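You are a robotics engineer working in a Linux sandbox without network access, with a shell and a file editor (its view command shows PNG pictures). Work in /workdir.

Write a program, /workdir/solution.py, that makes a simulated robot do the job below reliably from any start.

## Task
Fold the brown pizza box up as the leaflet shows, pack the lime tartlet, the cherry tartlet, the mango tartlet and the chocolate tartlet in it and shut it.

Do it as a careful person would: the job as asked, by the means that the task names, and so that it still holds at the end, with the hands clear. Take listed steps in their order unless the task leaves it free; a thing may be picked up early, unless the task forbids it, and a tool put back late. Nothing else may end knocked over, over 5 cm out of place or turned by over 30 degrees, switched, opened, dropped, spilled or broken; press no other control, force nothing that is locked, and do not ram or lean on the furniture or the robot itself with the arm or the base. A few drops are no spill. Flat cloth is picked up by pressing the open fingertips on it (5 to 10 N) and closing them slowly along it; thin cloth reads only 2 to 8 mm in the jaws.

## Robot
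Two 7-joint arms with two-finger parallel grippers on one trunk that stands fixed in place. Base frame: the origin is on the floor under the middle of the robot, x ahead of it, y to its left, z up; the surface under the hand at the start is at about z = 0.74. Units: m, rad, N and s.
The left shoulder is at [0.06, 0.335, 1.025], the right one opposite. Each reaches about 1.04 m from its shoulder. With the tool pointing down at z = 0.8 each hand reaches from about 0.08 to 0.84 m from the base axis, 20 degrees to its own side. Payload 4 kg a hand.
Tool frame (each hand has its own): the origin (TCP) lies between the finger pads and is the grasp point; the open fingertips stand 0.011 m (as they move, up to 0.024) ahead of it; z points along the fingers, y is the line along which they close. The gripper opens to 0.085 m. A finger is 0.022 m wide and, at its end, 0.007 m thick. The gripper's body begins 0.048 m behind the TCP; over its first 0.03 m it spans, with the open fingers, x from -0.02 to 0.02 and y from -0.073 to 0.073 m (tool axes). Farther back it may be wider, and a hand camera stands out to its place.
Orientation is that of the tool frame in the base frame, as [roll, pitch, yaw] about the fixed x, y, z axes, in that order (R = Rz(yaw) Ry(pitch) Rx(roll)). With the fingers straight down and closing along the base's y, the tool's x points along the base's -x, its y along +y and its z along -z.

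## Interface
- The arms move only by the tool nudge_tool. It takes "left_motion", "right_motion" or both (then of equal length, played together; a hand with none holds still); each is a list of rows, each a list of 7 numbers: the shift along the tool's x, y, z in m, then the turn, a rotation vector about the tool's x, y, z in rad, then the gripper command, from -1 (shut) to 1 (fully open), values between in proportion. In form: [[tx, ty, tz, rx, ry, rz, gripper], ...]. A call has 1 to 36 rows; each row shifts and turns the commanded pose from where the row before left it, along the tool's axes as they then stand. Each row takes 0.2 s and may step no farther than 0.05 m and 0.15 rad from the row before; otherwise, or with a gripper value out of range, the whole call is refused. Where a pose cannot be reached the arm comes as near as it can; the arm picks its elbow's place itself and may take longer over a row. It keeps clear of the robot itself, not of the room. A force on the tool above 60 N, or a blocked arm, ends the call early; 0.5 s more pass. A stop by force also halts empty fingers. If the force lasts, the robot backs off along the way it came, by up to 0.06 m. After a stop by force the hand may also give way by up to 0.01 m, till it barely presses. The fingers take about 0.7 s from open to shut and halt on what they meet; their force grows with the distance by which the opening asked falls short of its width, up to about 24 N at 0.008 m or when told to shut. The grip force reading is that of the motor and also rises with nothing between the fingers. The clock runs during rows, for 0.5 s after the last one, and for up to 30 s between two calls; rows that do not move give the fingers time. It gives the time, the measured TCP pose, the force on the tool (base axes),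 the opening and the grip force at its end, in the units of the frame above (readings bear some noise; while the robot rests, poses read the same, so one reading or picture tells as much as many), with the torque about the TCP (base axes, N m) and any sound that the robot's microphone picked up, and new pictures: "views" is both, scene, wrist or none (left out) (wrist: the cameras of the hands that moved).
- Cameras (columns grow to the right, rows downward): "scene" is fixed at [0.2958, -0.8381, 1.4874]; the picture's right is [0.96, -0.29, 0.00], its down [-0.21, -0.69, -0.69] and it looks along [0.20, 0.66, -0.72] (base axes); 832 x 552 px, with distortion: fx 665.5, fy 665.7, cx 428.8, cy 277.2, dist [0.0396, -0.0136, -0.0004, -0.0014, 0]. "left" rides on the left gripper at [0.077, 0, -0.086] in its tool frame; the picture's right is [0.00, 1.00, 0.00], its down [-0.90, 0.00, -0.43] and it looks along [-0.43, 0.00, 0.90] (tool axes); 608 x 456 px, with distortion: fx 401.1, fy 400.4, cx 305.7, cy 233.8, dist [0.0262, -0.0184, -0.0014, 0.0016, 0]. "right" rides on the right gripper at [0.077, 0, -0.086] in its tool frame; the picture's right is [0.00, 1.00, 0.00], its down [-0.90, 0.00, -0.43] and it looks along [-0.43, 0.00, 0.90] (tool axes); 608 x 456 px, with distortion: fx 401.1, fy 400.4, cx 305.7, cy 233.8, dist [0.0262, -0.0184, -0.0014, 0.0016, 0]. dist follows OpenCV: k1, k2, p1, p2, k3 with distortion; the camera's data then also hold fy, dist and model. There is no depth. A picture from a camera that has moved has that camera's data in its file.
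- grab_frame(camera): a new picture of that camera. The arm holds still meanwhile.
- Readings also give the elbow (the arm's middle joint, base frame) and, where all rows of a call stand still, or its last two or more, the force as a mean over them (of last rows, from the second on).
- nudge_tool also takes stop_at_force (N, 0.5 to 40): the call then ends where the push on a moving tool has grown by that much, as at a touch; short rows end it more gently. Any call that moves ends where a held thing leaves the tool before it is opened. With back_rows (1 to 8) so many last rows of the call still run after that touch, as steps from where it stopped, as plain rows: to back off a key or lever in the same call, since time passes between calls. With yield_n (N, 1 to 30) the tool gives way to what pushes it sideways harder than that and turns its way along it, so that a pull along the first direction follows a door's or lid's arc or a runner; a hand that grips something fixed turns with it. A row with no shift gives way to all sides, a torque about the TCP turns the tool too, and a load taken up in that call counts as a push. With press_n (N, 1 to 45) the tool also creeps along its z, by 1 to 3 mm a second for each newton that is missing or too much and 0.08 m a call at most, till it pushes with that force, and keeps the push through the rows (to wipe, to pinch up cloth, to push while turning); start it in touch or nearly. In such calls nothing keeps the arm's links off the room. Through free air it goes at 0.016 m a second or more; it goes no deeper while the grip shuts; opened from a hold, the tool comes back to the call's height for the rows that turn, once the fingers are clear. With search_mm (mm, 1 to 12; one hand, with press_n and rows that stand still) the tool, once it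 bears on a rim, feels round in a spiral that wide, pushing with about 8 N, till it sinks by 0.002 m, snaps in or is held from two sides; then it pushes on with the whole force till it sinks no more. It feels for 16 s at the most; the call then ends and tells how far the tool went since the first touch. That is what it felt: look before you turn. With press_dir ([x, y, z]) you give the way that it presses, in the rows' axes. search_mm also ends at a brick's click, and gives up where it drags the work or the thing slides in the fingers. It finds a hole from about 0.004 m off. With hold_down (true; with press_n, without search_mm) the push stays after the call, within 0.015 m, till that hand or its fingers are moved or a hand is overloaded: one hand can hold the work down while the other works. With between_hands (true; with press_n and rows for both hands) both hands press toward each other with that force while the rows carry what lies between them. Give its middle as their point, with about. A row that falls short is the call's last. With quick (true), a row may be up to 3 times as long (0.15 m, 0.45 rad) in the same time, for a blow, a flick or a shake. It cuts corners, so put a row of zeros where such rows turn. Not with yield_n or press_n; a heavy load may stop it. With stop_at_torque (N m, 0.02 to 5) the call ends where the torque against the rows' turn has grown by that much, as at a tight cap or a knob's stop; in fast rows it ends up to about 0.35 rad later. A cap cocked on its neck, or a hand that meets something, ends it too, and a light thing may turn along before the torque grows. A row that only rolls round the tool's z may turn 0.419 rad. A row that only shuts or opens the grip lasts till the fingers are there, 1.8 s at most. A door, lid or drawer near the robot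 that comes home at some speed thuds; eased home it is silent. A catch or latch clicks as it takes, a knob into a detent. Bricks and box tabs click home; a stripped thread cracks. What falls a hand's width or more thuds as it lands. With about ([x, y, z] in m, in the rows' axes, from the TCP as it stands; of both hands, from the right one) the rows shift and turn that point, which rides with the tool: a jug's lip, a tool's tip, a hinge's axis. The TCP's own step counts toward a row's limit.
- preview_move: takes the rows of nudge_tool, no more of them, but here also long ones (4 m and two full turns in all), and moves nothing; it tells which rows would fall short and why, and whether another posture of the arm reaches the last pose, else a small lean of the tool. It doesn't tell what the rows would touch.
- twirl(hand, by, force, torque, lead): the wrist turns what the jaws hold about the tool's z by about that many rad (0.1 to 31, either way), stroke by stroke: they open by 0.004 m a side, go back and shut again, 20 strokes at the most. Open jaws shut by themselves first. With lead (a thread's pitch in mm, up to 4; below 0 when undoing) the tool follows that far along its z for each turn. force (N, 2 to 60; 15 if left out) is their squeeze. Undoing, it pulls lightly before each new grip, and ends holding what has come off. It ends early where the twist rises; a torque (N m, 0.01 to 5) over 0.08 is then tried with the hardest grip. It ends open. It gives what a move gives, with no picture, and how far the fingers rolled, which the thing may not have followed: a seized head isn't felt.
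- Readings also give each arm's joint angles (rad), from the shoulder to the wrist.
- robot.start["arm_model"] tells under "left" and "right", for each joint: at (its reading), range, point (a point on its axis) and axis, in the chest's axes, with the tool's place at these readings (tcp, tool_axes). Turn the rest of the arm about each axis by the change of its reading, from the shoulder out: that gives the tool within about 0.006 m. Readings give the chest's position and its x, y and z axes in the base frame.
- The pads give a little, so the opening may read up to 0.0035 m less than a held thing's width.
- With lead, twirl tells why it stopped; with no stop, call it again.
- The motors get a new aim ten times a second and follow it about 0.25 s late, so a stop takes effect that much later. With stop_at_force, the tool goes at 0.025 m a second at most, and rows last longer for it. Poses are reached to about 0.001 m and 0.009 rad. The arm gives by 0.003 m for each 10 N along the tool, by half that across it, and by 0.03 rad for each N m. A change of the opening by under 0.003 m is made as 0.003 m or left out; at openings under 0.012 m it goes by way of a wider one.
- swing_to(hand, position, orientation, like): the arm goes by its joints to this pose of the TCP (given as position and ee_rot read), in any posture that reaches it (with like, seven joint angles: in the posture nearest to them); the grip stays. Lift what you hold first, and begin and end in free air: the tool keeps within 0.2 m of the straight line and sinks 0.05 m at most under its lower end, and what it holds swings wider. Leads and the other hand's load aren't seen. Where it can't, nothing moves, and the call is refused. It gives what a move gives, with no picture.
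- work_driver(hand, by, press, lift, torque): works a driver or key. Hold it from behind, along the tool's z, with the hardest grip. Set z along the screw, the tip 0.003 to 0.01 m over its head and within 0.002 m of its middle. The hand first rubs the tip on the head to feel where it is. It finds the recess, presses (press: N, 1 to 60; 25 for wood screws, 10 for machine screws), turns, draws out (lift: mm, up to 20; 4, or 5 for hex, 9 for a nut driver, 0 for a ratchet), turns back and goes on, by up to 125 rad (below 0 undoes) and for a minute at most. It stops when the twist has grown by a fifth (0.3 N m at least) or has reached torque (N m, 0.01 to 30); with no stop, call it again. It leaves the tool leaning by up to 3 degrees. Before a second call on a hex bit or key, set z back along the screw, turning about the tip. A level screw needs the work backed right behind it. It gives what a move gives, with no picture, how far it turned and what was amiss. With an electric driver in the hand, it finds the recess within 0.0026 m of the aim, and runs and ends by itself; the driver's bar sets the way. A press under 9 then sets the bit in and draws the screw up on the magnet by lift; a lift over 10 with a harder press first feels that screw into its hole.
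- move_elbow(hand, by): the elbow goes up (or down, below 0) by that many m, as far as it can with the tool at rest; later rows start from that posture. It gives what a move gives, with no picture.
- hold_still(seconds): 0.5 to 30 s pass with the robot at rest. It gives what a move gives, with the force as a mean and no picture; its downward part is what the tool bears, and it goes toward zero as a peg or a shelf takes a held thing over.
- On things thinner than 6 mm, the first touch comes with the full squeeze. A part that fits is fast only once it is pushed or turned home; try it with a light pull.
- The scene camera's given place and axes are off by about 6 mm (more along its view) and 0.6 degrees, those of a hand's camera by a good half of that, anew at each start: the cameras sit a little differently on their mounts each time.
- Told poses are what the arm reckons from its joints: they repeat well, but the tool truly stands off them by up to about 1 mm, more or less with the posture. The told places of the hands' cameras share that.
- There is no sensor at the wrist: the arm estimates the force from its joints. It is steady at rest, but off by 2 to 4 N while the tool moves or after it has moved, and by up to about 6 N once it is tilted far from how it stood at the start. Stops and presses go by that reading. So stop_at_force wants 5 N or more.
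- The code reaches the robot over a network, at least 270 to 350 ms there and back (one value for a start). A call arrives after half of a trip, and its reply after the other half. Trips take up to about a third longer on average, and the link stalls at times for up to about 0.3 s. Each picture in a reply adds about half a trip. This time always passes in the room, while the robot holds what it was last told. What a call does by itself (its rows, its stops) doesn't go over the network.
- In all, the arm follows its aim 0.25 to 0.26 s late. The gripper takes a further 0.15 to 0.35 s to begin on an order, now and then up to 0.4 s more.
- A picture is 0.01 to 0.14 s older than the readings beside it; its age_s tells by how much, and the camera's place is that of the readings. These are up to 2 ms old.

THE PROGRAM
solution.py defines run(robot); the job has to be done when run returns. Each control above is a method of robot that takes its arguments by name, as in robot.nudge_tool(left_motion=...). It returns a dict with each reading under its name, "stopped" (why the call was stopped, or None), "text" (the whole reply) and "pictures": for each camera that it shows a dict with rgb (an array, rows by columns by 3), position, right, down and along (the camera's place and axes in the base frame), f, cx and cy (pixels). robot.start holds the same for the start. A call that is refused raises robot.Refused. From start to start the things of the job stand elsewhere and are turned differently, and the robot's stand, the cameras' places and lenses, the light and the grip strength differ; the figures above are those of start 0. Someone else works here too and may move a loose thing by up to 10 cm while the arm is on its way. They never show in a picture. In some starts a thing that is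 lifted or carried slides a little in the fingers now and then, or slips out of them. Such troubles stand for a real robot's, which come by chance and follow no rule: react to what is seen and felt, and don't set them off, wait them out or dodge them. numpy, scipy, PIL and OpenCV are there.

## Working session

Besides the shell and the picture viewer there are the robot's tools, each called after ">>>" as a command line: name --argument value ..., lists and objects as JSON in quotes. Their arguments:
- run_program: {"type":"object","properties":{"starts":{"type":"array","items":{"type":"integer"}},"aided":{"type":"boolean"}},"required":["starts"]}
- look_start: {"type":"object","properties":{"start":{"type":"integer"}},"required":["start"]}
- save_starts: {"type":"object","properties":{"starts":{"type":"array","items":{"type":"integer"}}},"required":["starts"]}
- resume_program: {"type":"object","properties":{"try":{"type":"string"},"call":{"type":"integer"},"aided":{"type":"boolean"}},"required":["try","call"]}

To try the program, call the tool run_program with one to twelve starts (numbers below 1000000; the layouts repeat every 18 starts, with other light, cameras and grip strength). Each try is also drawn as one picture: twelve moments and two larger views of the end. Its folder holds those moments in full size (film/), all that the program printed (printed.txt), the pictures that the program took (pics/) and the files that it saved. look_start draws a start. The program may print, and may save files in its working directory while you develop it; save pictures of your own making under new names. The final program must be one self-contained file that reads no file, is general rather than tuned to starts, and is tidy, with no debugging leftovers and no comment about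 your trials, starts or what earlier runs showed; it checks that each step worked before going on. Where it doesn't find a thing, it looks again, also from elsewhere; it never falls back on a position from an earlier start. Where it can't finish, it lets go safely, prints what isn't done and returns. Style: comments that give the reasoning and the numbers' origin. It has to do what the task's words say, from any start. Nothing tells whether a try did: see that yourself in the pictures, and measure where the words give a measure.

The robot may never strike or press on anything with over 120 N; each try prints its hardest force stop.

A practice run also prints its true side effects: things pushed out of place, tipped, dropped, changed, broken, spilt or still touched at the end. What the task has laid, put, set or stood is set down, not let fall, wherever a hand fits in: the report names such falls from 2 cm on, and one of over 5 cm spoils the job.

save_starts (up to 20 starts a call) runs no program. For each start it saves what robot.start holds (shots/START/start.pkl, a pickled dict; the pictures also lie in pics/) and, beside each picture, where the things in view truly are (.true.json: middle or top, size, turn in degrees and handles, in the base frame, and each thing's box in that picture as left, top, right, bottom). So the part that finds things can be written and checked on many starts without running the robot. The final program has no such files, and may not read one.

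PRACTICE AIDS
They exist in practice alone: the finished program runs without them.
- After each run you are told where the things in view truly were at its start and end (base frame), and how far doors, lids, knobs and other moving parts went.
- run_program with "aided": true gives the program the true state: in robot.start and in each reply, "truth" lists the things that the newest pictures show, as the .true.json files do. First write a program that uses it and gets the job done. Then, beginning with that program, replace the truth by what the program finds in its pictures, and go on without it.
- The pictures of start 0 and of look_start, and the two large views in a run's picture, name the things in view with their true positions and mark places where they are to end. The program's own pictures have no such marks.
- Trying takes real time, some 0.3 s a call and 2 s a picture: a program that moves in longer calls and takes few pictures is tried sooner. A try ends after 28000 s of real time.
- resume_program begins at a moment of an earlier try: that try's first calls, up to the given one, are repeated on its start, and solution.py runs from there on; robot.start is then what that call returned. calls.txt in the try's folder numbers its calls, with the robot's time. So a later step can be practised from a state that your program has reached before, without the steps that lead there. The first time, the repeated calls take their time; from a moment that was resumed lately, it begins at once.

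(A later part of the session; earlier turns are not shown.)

```bash
cd /workdir; ls; wc -l src/*
```

```text
__pycache__
dev
pics
runs
shots
solution.py
src
start0
   16 src/mk.sh
    0 src/p0.py
   74 src/p1.py
  157 src/p2.py
  230 src/p3.py
   74 src/p4.py
  101 src/p5.py
  649 src/p6.py
   16 src/t1.py
   22 src/t2.py
   66 src/tail.py
 1405 total
```

```bash
cd /workdir; cat src/p1.py src/p2.py
```

```text
from contextlib import suppress

import cv2
import numpy as np
from scipy.spatial import KDTree
from scipy.spatial.transform import Rotation

X, Y, Z = np.eye(3)
TABLE_Z = 0.74          # m, from the task
HANDS = ('left', 'right')


class Trouble(Exception):
    """A step did not go as it should."""


# --------------------------------------------------------------------------- geometry

def vec(*values):
    return np.array(values, float)


def unit(v):
    return np.asarray(v, float) / np.linalg.norm(v)


def sind(angle):
    return np.sin(np.radians(angle))


def cosd(angle):
    return np.cos(np.radians(angle))


def turned(axis, angle):
    """Matrix of a turn by `angle` degrees about a unit axis."""
    return cv2.Rodrigues(np.asarray(axis, float) * np.radians(angle))[0]


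def tool_axes(along, camera):
    """Tool frame whose fingers point `along` and whose camera stands out toward `camera`."""
    z = unit(along)
    x = unit(camera - z * (camera @ z))
    return np.column_stack([x, np.cross(z, x), z])


class Frame:
    """A frame that lies on the table top, in mm and degrees.

    With hand = -1 its y axis is mirrored, so that one set of paths serves for a lid on either side.
    """

    def __init__(self, x=0.0, y=0.0, yaw=0.0, hand=1):
        self.pose, self.hand = vec(x, y, yaw), hand
        self.axes = turned(Z, yaw) @ np.diag([1, hand, 1])
        self.origin = vec(x, y, 0)

    def to_room(self, points):
        return np.asarray(points, float) @ self.axes.T + self.origin

    def from_room(self, points):
        return (np.asarray(points, float) - self.origin) @ self.axes

    def shifted(self, by):
        return Frame(*self.to_room(by)[:2], self.pose[2], self.hand)


ROOM = Frame()          # the base frame in mm, with z counted from the table top


def in_mm(position):
    """A position as the robot tells it, in the room frame."""
    return (np.asarray(position, float) - TABLE_Z * Z) * 1000


# --------------------------------------------------------------------------- the arms

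SHOULDERS = {'left': vec(60, 335, 285), 'right': vec(60, -335, 285)}
WRIST = 333             # from the fingertips back to the wrist's middle
REACH = 690             # from shoulder to wrist; the arm is straight at 735 and jerks near that
POSTURE = [-0.5, 0.2, -0.9, 1.5, 0.1, 1.5, 2.7]     # elbow out; the last joint has room for a quarter turn


def tip_ahead(gap):
    """How far the fingertips stand ahead of the TCP (mm): the fingers swing on a linkage."""
    return np.interp(gap, [0, 12, 25, 40, 55.6, 71, 85], [23.8, 24.4, 23.8, 22.3, 19.8, 15.8, 10.7])


class Way:
    """A waypoint of the fingertips; what is left out stays as it was.

    along: where the fingers point; camera: the side to which the hand camera stands out;
    push: the force (N) that the fingertips are to exert there; rows: least number of 0.2 s rows.
    """

    def __init__(self, tip=None, along=None, camera=None, gap=None, push=None, rows=1):
        self.tip, self.along, self.camera = tip, along, camera
        self.gap, self.push, self.rows = gap, push, rows


class Arms:
    """Moves both hands along waypoints that are given in `self.frame`."""

    def __init__(self, robot):
        self.robot, self.reply, self.frame = robot, robot.start, ROOM
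        self.model = robot.start['arm_model']
        self.gap = {hand: self.opening(hand) for hand in HANDS}
        self.heard = ''
        self.forget_aim()

    def forget_aim(self):
        """At the start, and after a call that ends early, the command is where the hands stand."""
        self.aim = {hand: self.measured(hand) for hand in HANDS}    # the pose last commanded
        self.goal = dict(self.aim)                                  # the same without the allowance for a push
        self.push = {hand: np.zeros(3) for hand in HANDS}

    def measured(self, hand):
        return (in_mm(self.reply[hand + '_position']),
                Rotation.from_euler('xyz', self.reply[hand + '_ee_rot']).as_matrix())

    def opening(self, hand):
        return self.reply[hand + '_finger_gap'] * 1000

    def tip(self, hand):
        tcp, axes = self.measured(hand)
        return self.frame.from_room(tcp + axes[:, 2] * tip_ahead(self.opening(hand)))

    def force(self, hand):
        """The force that the hand exerts."""
        return -np.array(self.reply[hand + '_ft_force']) @ self.frame.axes

    def give(self, hand, force):
        """Shift (mm) and turn (rad) by which the arm yields to a force at the fingertips.

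        Commanding that much beyond a contact makes the arm a spring that exerts the force. The joints
        yield by 1 and 2 mrad per N m (shoulder and elbow, wrist); the rest is the task's 0.3 mm/N along
        the tool and half that across it.
        """
        model = self.model[hand]
        turn, shift, points, axes = np.eye(3), np.zeros(3), [], []
        for point, axis, at, now in zip(np.array(model['point']), np.array(model['axis']), model['at'],
                                        self.reply[hand + '_joint angles']):
            points.append(turn @ point + shift)
            axes.append(turn @ unit(axis))
            joint = turned(unit(axis), np.degrees(now - at))
            turn, shift = turn @ joint, shift + turn @ (point - joint @ point)
        tcp, along = turn @ model['tcp'] + shift, turn @ model['tool_axes'][2]
        jacobian = np.vstack([np.cross(axes, tcp - np.array(points)).T, np.transpose(axes)])
        moment = np.cross(along * tip_ahead(0) / 1000, force)
        yields = jacobian @ (vec(1, 1, 1, 1, 2, 2, 2) * 1e-3 * (jacobian.T @ np.r_[force, moment]))
        return yields[:3] * 1000 + 0.15 * (force + along * (along @ force)), yields[3:] + 0.015 * moment

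    def plan(self, hand, ways, step):
        """The commanded pose and opening of each row."""
        (tcp, axes), (goal, wanted), gap = self.aim[hand], self.goal[hand], self.gap[hand]
        tip, push, rows = goal + wanted[:, 2] * tip_ahead(gap), self.push[hand], []
        for way in ways:
            gap = gap if way.gap is None else way.gap
            if way.tip is not None:
                tip, push = self.frame.to_room(way.tip), np.zeros(3)
            if way.push is not None:
                push = self.frame.axes @ way.push
            wanted = tool_axes(wanted[:, 2] if way.along is None else self.frame.axes @ way.along,
                               wanted[:, 0] if way.camera is None else self.frame.axes @ way.camera)
            goal = tip - wanted[:, 2] * tip_ahead(gap)
            shift, turn = self.give(hand, push)
            end, end_axes = goal + shift, Rotation.from_rotvec(turn).as_matrix() @ wanted
            swing = Rotation.from_matrix(axes.T @ end_axes).as_rotvec()
            count = max(way.rows, int(np.ceil(max(np.linalg.norm(end - tcp) / step, np.linalg.norm(swing) / 0.14))))
            rows += [(tcp + (end - tcp) * part, axes @ Rotation.from_rotvec(swing * part).as_matrix(), gap)
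                     for part in np.arange(1, count + 1) / count]
            tcp, axes = end, end_axes
        self.goal[hand], self.push[hand] = (goal, wanted), push
        return rows

    def move(self, paths, step=30, **options):
        """Plays the waypoints of one hand or both, at no more than `step` mm a row."""
        plans = {hand: self.plan(hand, ways, step) for hand, ways in paths.items()}
        count = max(map(len, plans.values()))
        for first in range(0, count, 36):
            motions = {}
            for hand, plan in plans.items():
                rows = motions[hand + '_motion'] = []
                for index in range(first, min(first + 36, count)):
                    (tcp, axes), (end, end_axes, gap) = self.aim[hand], plan[min(index, len(plan) - 1)]
                    row = [*(end - tcp) @ axes / 1000, *Rotation.from_matrix(axes.T @ end_axes).as_rotvec(),
                           np.clip(gap / 42.5 - 1, -1, 1)]
                    rows.append([float(value) for value in row])
                    self.aim[hand], self.gap[hand] = (end, end_axes), gap
            self.reply = self.robot.nudge_tool(**motions, **options)
            self.heard += ''.join(line for line in self.reply['text'].splitlines() if 'heard' in line)
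            short = [hand for hand in plans if hand + ' hand out of reach' in self.reply['text']]
            if self.reply['stopped'] or short:
                self.forget_aim()
                raise Trouble('a move ended early (%s)' % (self.reply['stopped'] or 'out of reach'))

    def travel(self, paths, **options):
        """A move through free air. Where it comes to rest shows how far the command has crept from what was reckoned."""
        self.move({hand: ways + [Way()] for hand, ways in paths.items()}, step=45, **options)
        for hand in paths:
            tcp, axes = self.aim[hand]
            self.aim[hand] = (tcp + 0.6 * (self.measured(hand)[0] - tcp), axes)     # the rest may be the joints' friction

    def wait(self, seconds):
        self.reply = self.robot.hold_still(seconds=seconds)

    def swing(self, hand, tip):
        """Brings a hand, pointing down, to a place by its joints, in the posture that leaves its wrist free to turn."""
        self.reply = self.robot.swing_to(hand=hand, position=list((tip + tip_ahead(0) * Z) / 1000 + TABLE_Z * Z),
                                         orientation=[np.pi, 0, np.pi], like=POSTURE)
        self.forget_aim()

    def overreach(self, hand, tip, along=-Z):
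        """By how much (a level vector) the wrist would stand too far from the shoulder."""
        arm = self.frame.to_room(tip) - WRIST * unit(self.frame.axes @ along) - SHOULDERS[hand]
        level = arm * vec(1, 1, 0)
        return max(np.linalg.norm(level) - np.sqrt(max(REACH ** 2 - arm[2] ** 2, 0)), 0) * unit(level) @ self.frame.axes

    def nearest(self, hand, tip, along=-Z):
        """The place nearest to `tip`, at its height, that the hand can reach."""
        return tip - self.overreach(hand, tip, along)

    def withdraw(self, height):
        """Draws both hands back along their fingers, the way they came, until they are that high."""
        paths = {}
        for hand in HANDS:
            tip, along = self.tip(hand), self.measured(hand)[1][:, 2] @ self.frame.axes
            back = np.clip((height - tip[2]) / max(-along[2], 0.1), 0, 150)
            paths[hand] = [Way(tip - min(back, 4) * along, rows=2), Way(self.nearest(hand, tip - back * along, along))]
        self.move(paths)
```

```bash
cd /workdir; cat src/p3.py src/p4.py src/p5.py
```

```text
# --------------------------------------------------------------------------- the box

# The box frame has its origin in the middle of the floor, y toward the lid and x away from the robot.
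# All sizes were measured on the flat blank, in mm.
CARD = 2.5              # thickness
MID = 1.3               # height of the creases' axes


def mirrored(half):
    return half + [(-x, y) for x, y in reversed(half)]


# name: (parent, a point of the crease, direction from the crease to the free edge, outline on the flat blank)
PANELS = {
    'floor': (None, (0, 0), Y, mirrored([(91.4, -96.6), (91.4, 96.8)])),
    'front': ('floor', (0, -96.6), -Y, mirrored([(93, -96.6), (93, -139.5)])),
    'top': ('front', (0, -139.5), -Y, mirrored([(89, -139.5), (89, -146.4)])),
    'inner': ('top', (0, -146.4), -Y, mirrored([(88.5, -146.4), (85.7, -188), (68, -188), (66, -191),
                                                (35, -191), (33, -188)])),
    'back': ('floor', (0, 96.8), Y, mirrored([(91.4, 96.8), (91.4, 139.8)])),
    'lid': ('back', (0, 139.8), Y, mirrored([(88, 139.8), (88, 322.7)])),
    'flap': ('lid', (0, 322.7), Y, mirrored([(82.5, 322.7), (71, 357.7)])),
}
SIDES = {-1: 'near', 1: 'far'}
for sign, word in SIDES.items():
    for name, parent, crease, out, outline in (
            ('side', 'floor', (91.4, 0), sign * X, [(91.4, -93.3), (134.7, -93.3), (134.7, 93.3), (91.4, 93.3)]),
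            ('front ear', word + ' side', (0, -93.3), -Y,
             [(94.5, -93.3), (132.7, -93.3), (132.7, -131), (122.5, -150), (94.5, -150)]),
            ('back ear', word + ' side', (0, 93.3), Y,
             [(94.5, 93.3), (132.7, 93.3), (132.7, 123.5), (123.5, 143.3), (94.5, 143.3)]),
            ('wing', 'lid', (87, 0), sign * X,
             [(87, 144), (100, 150), (114, 165), (122.5, 184), (122.5, 302.5), (87, 315.5)])):
        PANELS[word + ' ' + name] = (parent, (sign * crease[0], crease[1]), out, [(sign * x, y) for x, y in outline])


class Box:
    """Where the box lies (a Frame) and how far each crease is folded (degrees)."""

    def __init__(self, frame, folds=None):
        self.frame, self.folds = frame, dict(folds or dict.fromkeys(PANELS, 0.0))

    def values(self, names):
        return np.r_[self.frame.pose, [self.folds[name] for name in names]]

    def with_values(self, names, values):
        return Box(Frame(*values[:3], self.frame.hand), {**self.folds, **dict(zip(names, values[3:]))})

    def height(self):
        return np.concatenate(self.corners(), 1)[..., 2].max()

    def corners(self):
        """For each panel its corners in the room: [outer or inner face, corner, xyz]."""
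        placed, corners = {None: (self.frame.axes, self.frame.origin)}, []
        for name, (parent, crease, out, outline) in PANELS.items():
            (turn, shift), pivot = placed[parent], vec(*crease, MID)
            fold = turned(vec(out[1], -out[0], 0), self.folds[name])
            turn, shift = placed[name] = turn @ fold, shift + turn @ (pivot - fold @ pivot)
            corners.append(np.array([[(x, y, z) for x, y in outline] for z in (0, CARD)]) @ turn.T + shift)
        return corners


# --------------------------------------------------------------------------- pictures

# What a hand's own shut fingers hide of its picture (px), with a margin for the camera's mounting.
OWN_FINGERS = np.array([(-20, 456), (150, 340), (225, 340), (240, 282), (268, 266), (340, 266), (368, 282),
                        (383, 340), (458, 340), (628, 456)])


class Picture:
    """A picture with its camera, sorted into card, table and the rest."""

    def __init__(self, data, mount, shut=True):
        self.data, self.mount = data, mount
        self.rgb = cv2.GaussianBlur(np.asarray(data['rgb'], np.float32), (0, 0), 0.7)
        self.position = in_mm(data['position'])
        self.axes = np.column_stack([data['right'], data['down'], data['along']])
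        self.clear = cv2.fillPoly(np.ones(self.rgb.shape[:2], np.uint8), [OWN_FINGERS], int(not shut)) > 0
        # Ratios of colours don't depend on the light's strength, and taking the green table as the zero
        # removes the colour cast. Card is then 0.33 to 0.5 warm; paper and the floor have under half of that.
        red, green, blue = np.moveaxis(np.log(self.rgb + 12), 2, 0)
        self.table = (green - red > 0.08) & (green - blue > 0.02) & self.clear
        self.warmth = red - blue - (np.median((red - blue)[self.table]) if self.table.any() else 0)
        warm = self.warmth[(self.warmth > 0.25) & self.clear]
        self.card = self.warmth > 0.68 * (min(np.median(warm), 0.5) if warm.size else 0.4)

    def project(self, points, mount=None):
        """Pixels of room points. `mount` is the camera's true shift (mm) and turn (mrad) in its told axes."""
        mount = self.mount if mount is None else mount
        seen = ((points - self.position) @ self.axes - mount[:3]) @ cv2.Rodrigues(mount[3:] / 1000)[0]
        # Far outside the view the lens's polynomial turns back on itself, hence the limits.
        x, y = np.moveaxis(np.clip(seen[..., :2] / np.maximum(seen[..., 2:], 10), -30, 30), -1, 0)
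        k1, k2, p1, p2, _ = self.data['dist']
        square = np.minimum(x * x + y * y, 1.2)
        scale = 1 + k1 * square + k2 * square ** 2 + 2 * (p1 * np.clip(y, -1, 1) + p2 * np.clip(x, -1, 1))
        return np.stack([self.data['f'] * (x * scale + p2 * square) + self.data['cx'],
                         self.data['fy'] * (y * scale + p1 * square) + self.data['cy']], -1)

    def at(self, layer, pixels):
        """Values of a layer at a table of pixels; 0 outside the picture."""
        return cv2.remap(layer.astype(np.float32), pixels.astype(np.float32), None, cv2.INTER_LINEAR)

    def silhouette(self, corners):
        mask = np.zeros(self.card.shape, np.uint8)
        pixels = np.rint(self.project(np.concatenate(corners, 1)) * 16).astype(np.int32)
        for panel in np.split(pixels, np.cumsum([panel.shape[1] for panel in corners])[:-1], 1):
            cv2.fillPoly(mask, [panel[0]], 1, shift=4)
            cv2.fillPoly(mask, [panel[1]], 1, shift=4)
        return mask


def overlap(pictures, box):
    """Pixels of card that the box's silhouette covers, less the other pixels that it covers."""
    corners, score = box.corners(), 0
    for picture in pictures:
        covered = (picture.silhouette(corners) > 0) & picture.clear
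        score += 2 * np.count_nonzero(covered & picture.card) - np.count_nonzero(covered)
    return score


def climb(pictures, box):
    """Coarse fit: shifts and turns the box while the overlap grows. Returns the box and its overlap."""
    pose, best, stride = box.frame.pose, overlap(pictures, box), 16
    while stride >= 2:
        before = best
        for change in np.vstack([np.eye(3), -np.eye(3)]) * vec(1, 1, 0.3) * stride:
            score = overlap(pictures, box.with_values([], pose + change))
            if score > best:
                pose, best = pose + change, score
        stride /= 2 if best == before else 1
    return box.with_values([], pose), best


def scan(pictures, box, name):
    """Tries all angles of a crease; the expected one stays unless another is clearly better."""
    tries = [box.with_values([name], np.r_[box.frame.pose, angle]) for angle in range(0, 121, 6)]
    best = max(tries, key=lambda other: overlap(pictures, other))
    return best if overlap(pictures, best) > overlap(pictures, box) + 150 else box


def rim(box):
    """Points every 7 mm along all panels' edges, [face, point, xyz], and each one's edge and panel."""
    points, along, panels = [], [], []
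    for (name, (_, _, _, outline)), corners in zip(PANELS.items(), box.corners()):
        for first in range(len(outline)):
            start, edge = corners[:, first - 1], corners[:, first] - corners[:, first - 1]
            count = int(np.linalg.norm(np.subtract(outline[first], outline[first - 1])) / 7)
            points.append(start[:, None] + edge[:, None] * (np.arange(count)[:, None] + 0.5) / max(count, 1))
            along += [edge[0] / np.linalg.norm(edge[0])] * count
            panels += [name] * count
    return np.concatenate(points, 1), np.array(along), np.array(panels)


def match_edges(picture, box, reach):
    """Looks for the card's edge across the box's silhouette, up to `reach` px to either side.

    Returns the rim points that should be seen, their faces and normals, and where along each normal
    the edge was found (nan for nowhere).
    """
    points, along, _ = rim(box)
    pixels = picture.project(points)
    normal = (picture.project(points[0] + along) - pixels[0]) @ [[0, 1], [-1, 0]]
    normal /= np.linalg.norm(normal, axis=1, keepdims=True) + 1e-9
    across = lambda middle, steps: middle[:, None] + normal[:, None] * steps[:, None]
    covered = picture.at(picture.silhouette(box.corners()), across(pixels.mean(0), vec(-6, -3.5, 3.5, 6))) > 0.5
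    normal[covered[:, 2]] *= -1
    face = (np.sum((pixels[1] - pixels[0]) * normal, 1) > 0).astype(int)
    pixels = pixels[face, np.arange(len(face))]
    steps = np.arange(-reach - 5, reach + 6.0)
    profile = across(pixels, steps)
    index = np.flatnonzero((covered[:, 0] == covered[:, 1]) & (covered[:, 2] == covered[:, 3])
                           & (covered[:, 1] != covered[:, 2]) & (picture.at(picture.clear, profile).min(1) > 0.99))
    found = np.full(len(index), np.nan)
    cards, colours = picture.at(picture.card, profile) > 0.5, picture.at(picture.rgb, profile)
    for row, (card, colour) in enumerate(zip(cards[index], colours[index])):
        ends = [i for i in np.flatnonzero(card[4:-5] & ~card[5:-4]) + 4
                if card[i - 3:i].all() and not card[i + 1:i + 5].any()]
        if ends:
            # The edge lies where the blend from the card's colour to the background's is half done.
            i = min(ends, key=lambda end: abs(steps[end]))
            blend = colour[i - 2:i + 5] @ vec(1, 0, -1)
            share = np.clip((blend[1:-1] - blend[-1]) / max(blend[0] - blend[-1], 1), 0, 1)
            found[row] = steps[i] - 1.5 + share.sum() + pixels[index[row]] @ normal[index[row]]
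    return index, face[index], normal[index], found


def refine(pictures, box, names=(), calibrate=False):
    """Fine fit of the box's place and the named creases to the card's edges, by least squares.

    With `calibrate` the cameras' mounts are fitted too. Returns the box and the share of its
    silhouette that was found within 2 px.
    """
    mounts = list({id(picture.mount): picture.mount for picture in pictures}.values()) if calibrate else []
    count = 3 + len(names)
    values = np.concatenate([box.values(names), *mounts])
    expected = np.r_[values[:count], np.zeros(6 * len(mounts))]
    # How far each value may well be off; the mounts' 3.5 mm and 6 mrad are the task's.
    spread = np.r_[20, 20, 5, np.full(len(names), 10), [3.5, 3.5, 3.5, 6, 6, 6] * len(mounts)]

    def misses(trial):
        points = rim(box.with_values(names, trial[:count]))[0]
        tried = {id(mount): part for mount, part in zip(mounts, trial[count:].reshape(-1, 6))}
        return np.concatenate([
            np.sum(picture.project(points[face, index], tried.get(id(picture.mount))) * normal, 1) - found
            for picture, (index, face, normal, found) in zip(pictures, matches)])

    for reach in (14, 8, 4, 4):
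        matches = [match_edges(picture, box, reach) for picture in pictures]
        miss = misses(values)
        slopes = np.nan_to_num([(misses(values + change) - miss) / 0.05 for change in np.eye(len(values)) * 0.05])
        # Edges that are far off for this round count less: they belong to something else.
        weights = np.nan_to_num(1 / (1 + (miss / (reach / 4)) ** 2))
        values = values - np.linalg.solve((slopes * weights) @ slopes.T + np.diag(spread ** -2.0),
                                          (slopes * weights) @ np.nan_to_num(miss) + (values - expected) / spread ** 2)
        box = box.with_values(names, values[:count])
        for mount, part in zip(mounts, values[count:].reshape(-1, 6)):
            mount[:] = part
    miss = misses(values)
    return box, np.count_nonzero(np.abs(miss) < 2) / max(len(miss), 40)


def search_blank(pictures):
    """Finds the flat blank anywhere on the table, with its lid to either side."""
    flat = [Box(Frame(x, y, yaw, hand)) for x in range(400, 800, 50) for y in range(-300, 301, 60)
            for yaw in range(-60, 61, 30) for hand in (1, -1)]
    flat.sort(key=lambda box: -overlap(pictures, box))
    starts = [box for hand in (1, -1) for box in [box for box in flat if box.frame.hand == hand][:2]]
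    return max((climb(pictures, box) for box in starts), key=lambda result: result[1])[0]


# --------------------------------------------------------------------------- the table and the tartlets

CELL = 2.0              # mm, of the maps seen from above
GRID = np.stack(np.meshgrid(np.arange(200, 960, CELL), np.arange(-660, 660, CELL), [0.0], indexing='ij'), -1)[:, :, 0]
RIM = 19.0              # height of a tartlet's rim; it is 54 mm across there and 30 mm high in all
FILLINGS = ('lime', 'cherry', 'mango', 'chocolate')


def ring(inner, outer):
    """A filter that gives the mean over a ring (mm)."""
    reach = np.arange(-int(outer / CELL), int(outer / CELL) + 1) * CELL
    radius = np.hypot(*np.meshgrid(reach, reach))
    mask = (radius >= inner) & (radius <= outer)
    return (mask / mask.sum()).astype(np.float32)


def mean_over(layer, inner, outer):
    return cv2.filter2D(layer.astype(np.float32), -1, ring(inner, outer), borderType=cv2.BORDER_CONSTANT)


def filling_of(colour, cream):
    """Names a filling by its hue, which glare leaves alone: lime 70 degrees, mango 40 to 50, the others under 20."""
    red, green, blue = colour
    hue = np.degrees(np.arctan2(np.sqrt(3) * (green - blue), 2 * red - green - blue))
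    if hue > 28:
        return 'lime' if hue > 60 else 'mango'
    return 'cherry' if 2 * red - green > cream else 'chocolate'     # 1.3 and 0.5 times the cream's brightness


def find_tartlets(picture):
    """The tartlets that a picture shows whole, by filling: a white star in a disc with a golden crust."""
    pixels = picture.project(GRID + RIM * Z)
    rgb, warmth = picture.at(picture.rgb, pixels), picture.at(picture.warmth, pixels)
    seen = picture.at(picture.clear, pixels) > 0.99
    # Seen at a slant the cream, which stands above the rim, seems to lie farther from the camera.
    star = picture.project(GRID + (RIM + 5) * Z)
    cream = (picture.at(picture.warmth, star) < 0.3) & (picture.at(picture.rgb.min(2), star) > mean_over(rgb[..., 1], 12, 26))
    # The crust is warmer than what it stands on, be that the table or card.
    crusts = [np.clip((warmth - ground) / 0.2, 0, 1) for ground in (0.08, 0.42)]
    disc = np.max([mean_over(crust, 21, 26) - mean_over(crust, 29, 34) for crust in crusts], 0)
    disc[(mean_over(cream, 0, 6) < 0.7) | (mean_over(warmth > 0.15, 13, 25) < 0.85) | (mean_over(seen, 0, 27) < 0.97)] = 0
    found = {}
    while disc.max() > 0.4:
        distance = np.linalg.norm(GRID - GRID.reshape(-1, 3)[disc.argmax()], axis=2)
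        name = filling_of(np.median(rgb[(distance > 13) & (distance < 19)], 0), np.percentile(rgb[distance < 12, 0], 80))
        found.setdefault(name, GRID[(distance < 6) & (disc > 0.8 * disc.max())].mean(0))
        disc[distance < 40] = 0
    return found


class Table:
    """What the pictures show of the table top around the box."""

    def __init__(self, pictures, box, tartlets):
        top, other = np.zeros((2, *GRID.shape[:2]), bool)
        for picture in pictures:
            pixels = picture.project(GRID)
            hidden = cv2.dilate(picture.silhouette(box.corners()), np.ones((9, 9), np.uint8)) > 0
            top |= picture.at(picture.table, pixels) > 0.5
            other |= picture.at(picture.clear & ~hidden, pixels) > 0.99
        # The means bridge the dark joints between the boards.
        top = mean_over(top, 0, 10) > 0.5
        other = mean_over(other & ~top, 0, 6) > 0.9
        for place in tartlets.values():
            distance = np.linalg.norm(GRID - place, axis=2)
            top, other = top | (distance < 45), other & (distance > 55)
        self.top, x = top, GRID[:, 0, 0]
        # The near edge runs along y, where "other" gives way to table; the leaflet stands beyond the box.
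        ahead = np.abs(GRID[0, :, 1]) < 300
        turn = np.cumsum((other[:, ahead].sum(1) - top[:, ahead].sum(1)) * (x < 560))
        self.edge = x[np.flatnonzero(turn == turn.max())[-1]] + CELL / 2
        self.leaflet = GRID[other & (GRID[..., 0] > self.edge + 150)]


# --------------------------------------------------------------------------- paths of a finger on the card

# The shut fingers act as one peg. Its tip reaches 11 mm to the camera's side and the opposite one
# (the narrow sides), and 7 mm, higher up 12.5 mm, to the flat sides. Card yields at about 0.22 N m a
# crease, bends back by 15 degrees without a trace, and keeps 0.6 of a fold that is held for 8 s.
CREASE_MOMENT = 220     # N mm
KEPT = 0.6


class Fold:
    """A flat panel that a narrow side of the peg folds up by its free edge."""

    def __init__(self, crease, out, length, camera, lift):
        self.crease, self.out, self.length = vec(*crease, MID), out, length
        self.camera, self.lift = camera, lift      # lift: the force (N) at the edge that folds the panel

    def radial(self, angle):
        return cosd(angle) * self.out + sind(angle) * Z

    def normal(self, angle):
        return -sind(angle) * self.out + cosd(angle) * Z

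    def angle_at(self, rise):
        return np.degrees(np.arcsin(rise / self.length))

    def way(self, angle, push=None, rows=1, depth=0, lean=0, off=0):
        """The peg, leaning outward, against the panel at that angle, its tip `depth` past the edge."""
        along = -Z * cosd(lean) - self.out * sind(lean)
        edge = self.crease + self.length * self.radial(angle) - MID * self.normal(angle) + off * self.out
        corner = edge + depth * (along if angle + lean < 90 else -self.radial(angle))
        return Way(corner - 11 * self.normal(90 - lean), along, self.camera, 0, push, rows)

    def angle_under(self, tip, lean):
        """The angle of the panel on which the leaning peg's corner rests."""
        arm = tip + 11 * self.normal(90 - lean) - self.crease
        return np.degrees(np.arctan2(arm[2], arm @ self.out) + MID / np.hypot(arm[2], arm @ self.out))


def holding(place, lean, push):
    """Waypoints above the card, and from there down onto it, for the hand that holds the box."""
    along = unit(-Z - lean)
    axes = tool_axes(along, -X)
    tip = vec(*place, CARD + 11 * abs(axes[2, 0]) + 5 * abs(axes[2, 1]))
    return [Way(vec(*place, 100), along, -X, 0), Way(tip + 8 * Z)], [Way(tip, rows=2), Way(push=push, rows=3)]


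def around_ear(across, end, angle):
    """The upright peg on an ear's outer face, 36 mm from its crease and low down, where the side stays upright."""
    radial = cosd(angle) * end * Y - sind(angle) * across * X
    normal = -sind(angle) * end * Y - cosd(angle) * across * X
    peg = vec(11, 9, 0) * np.clip(4 * normal, -1, 1)
    return Way(vec(93 * across, 93.3 * end, 9) + 36 * radial - MID * normal - peg, -Z, -X, 0)


def over_front(angle, radius, push=None, rows=2):
    """The peg on the inner wall, `angle` from upright, as that rolls over the standing front wall.

    The two creases of the wall's top share the turn unevenly; `top` is the first one's measured part.
    """
    top = np.interp(angle, [0, 90, 130, 150, 165, 180], [0, 66, 88, 93, 85, 70])
    radial, normal = vec(0, sind(angle), cosd(angle)), vec(0, cosd(angle), -sind(angle))
    touch = vec(0, -96.6, 44.2) + 6.9 * vec(0, sind(top), cosd(top)) + radius * radial - MID * normal
    lean = np.interp(angle, [120, 160], [0, 0.1])
    push = CREASE_MOMENT / (radius + 3) * normal if push is None else vec(0, *push)
    return Way(touch + vec(0, np.interp(angle, [70, 90], [-11, 11]), -11 * lean), -Z - lean * Y, Y, 0, push, rows)


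def at_foot(wall, turn, height, push, rows=2):
    """The peg against the foot of the inner wall (at y = `wall`), turned from a narrow side (0) to a flat one (90)."""
    tip = vec(0, wall + 11 * cosd(turn) + 12.5 * sind(turn), height)
    return Way(tip, -Z - 0.12 * Y, turned(Z, turn) @ Y, 0, vec(0, *push), rows)


def lid_axes(slope):
    """Along the lid, and out of its inner face, when it has come that far from lying flat."""
    return vec(0, cosd(slope), sind(slope)), vec(0, -sind(slope), cosd(slope))


def lid_point(back, lid, distance):
    """A point on the lid's middle line and mid thickness, that far from its crease."""
    return vec(0, 96.8, MID) + 43 * lid_axes(back)[0] + distance * lid_axes(back + lid)[0]


def on_lid(back, lid, distance, lean, force=None, drag=0.0, rows=1):
    """The peg, leaning away from the box, with its tip against the lid's outer face."""
    along, inward = lid_axes(back + lid)
    if force is None:
        force = CREASE_MOMENT / (distance + np.interp(back, [80, 90], [30, 0]))
    # As the lid comes over, the touch wanders from the peg's bulge to its tip's far corner.
    peg = np.interp(back + lid + lean - 90, [0, 35, 80, 100], [12.5, 7, 7, -7]) * vec(0, -cosd(lean), sind(lean))
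    return Way(lid_point(back, lid, distance) - MID * inward - peg, vec(0, -sind(lean), -cosd(lean)), -X, 0,
               force * (inward + drag * along), rows)


def on_flap(slope, flap, rest, off=0, rows=2):
    """The peg's narrow side against the flap of the closing lid, 23 mm from its crease."""
    radial, inward = lid_axes(slope + flap)
    touch = lid_point(90, slope - 90, 182.9) + 23 * radial - (MID + off) * inward
    return Way(touch - 11 * lid_axes(20)[0], -lid_axes(20)[1], Y, 0, inward * np.interp(flap, [rest, 100], [0, 6]), rows)
```

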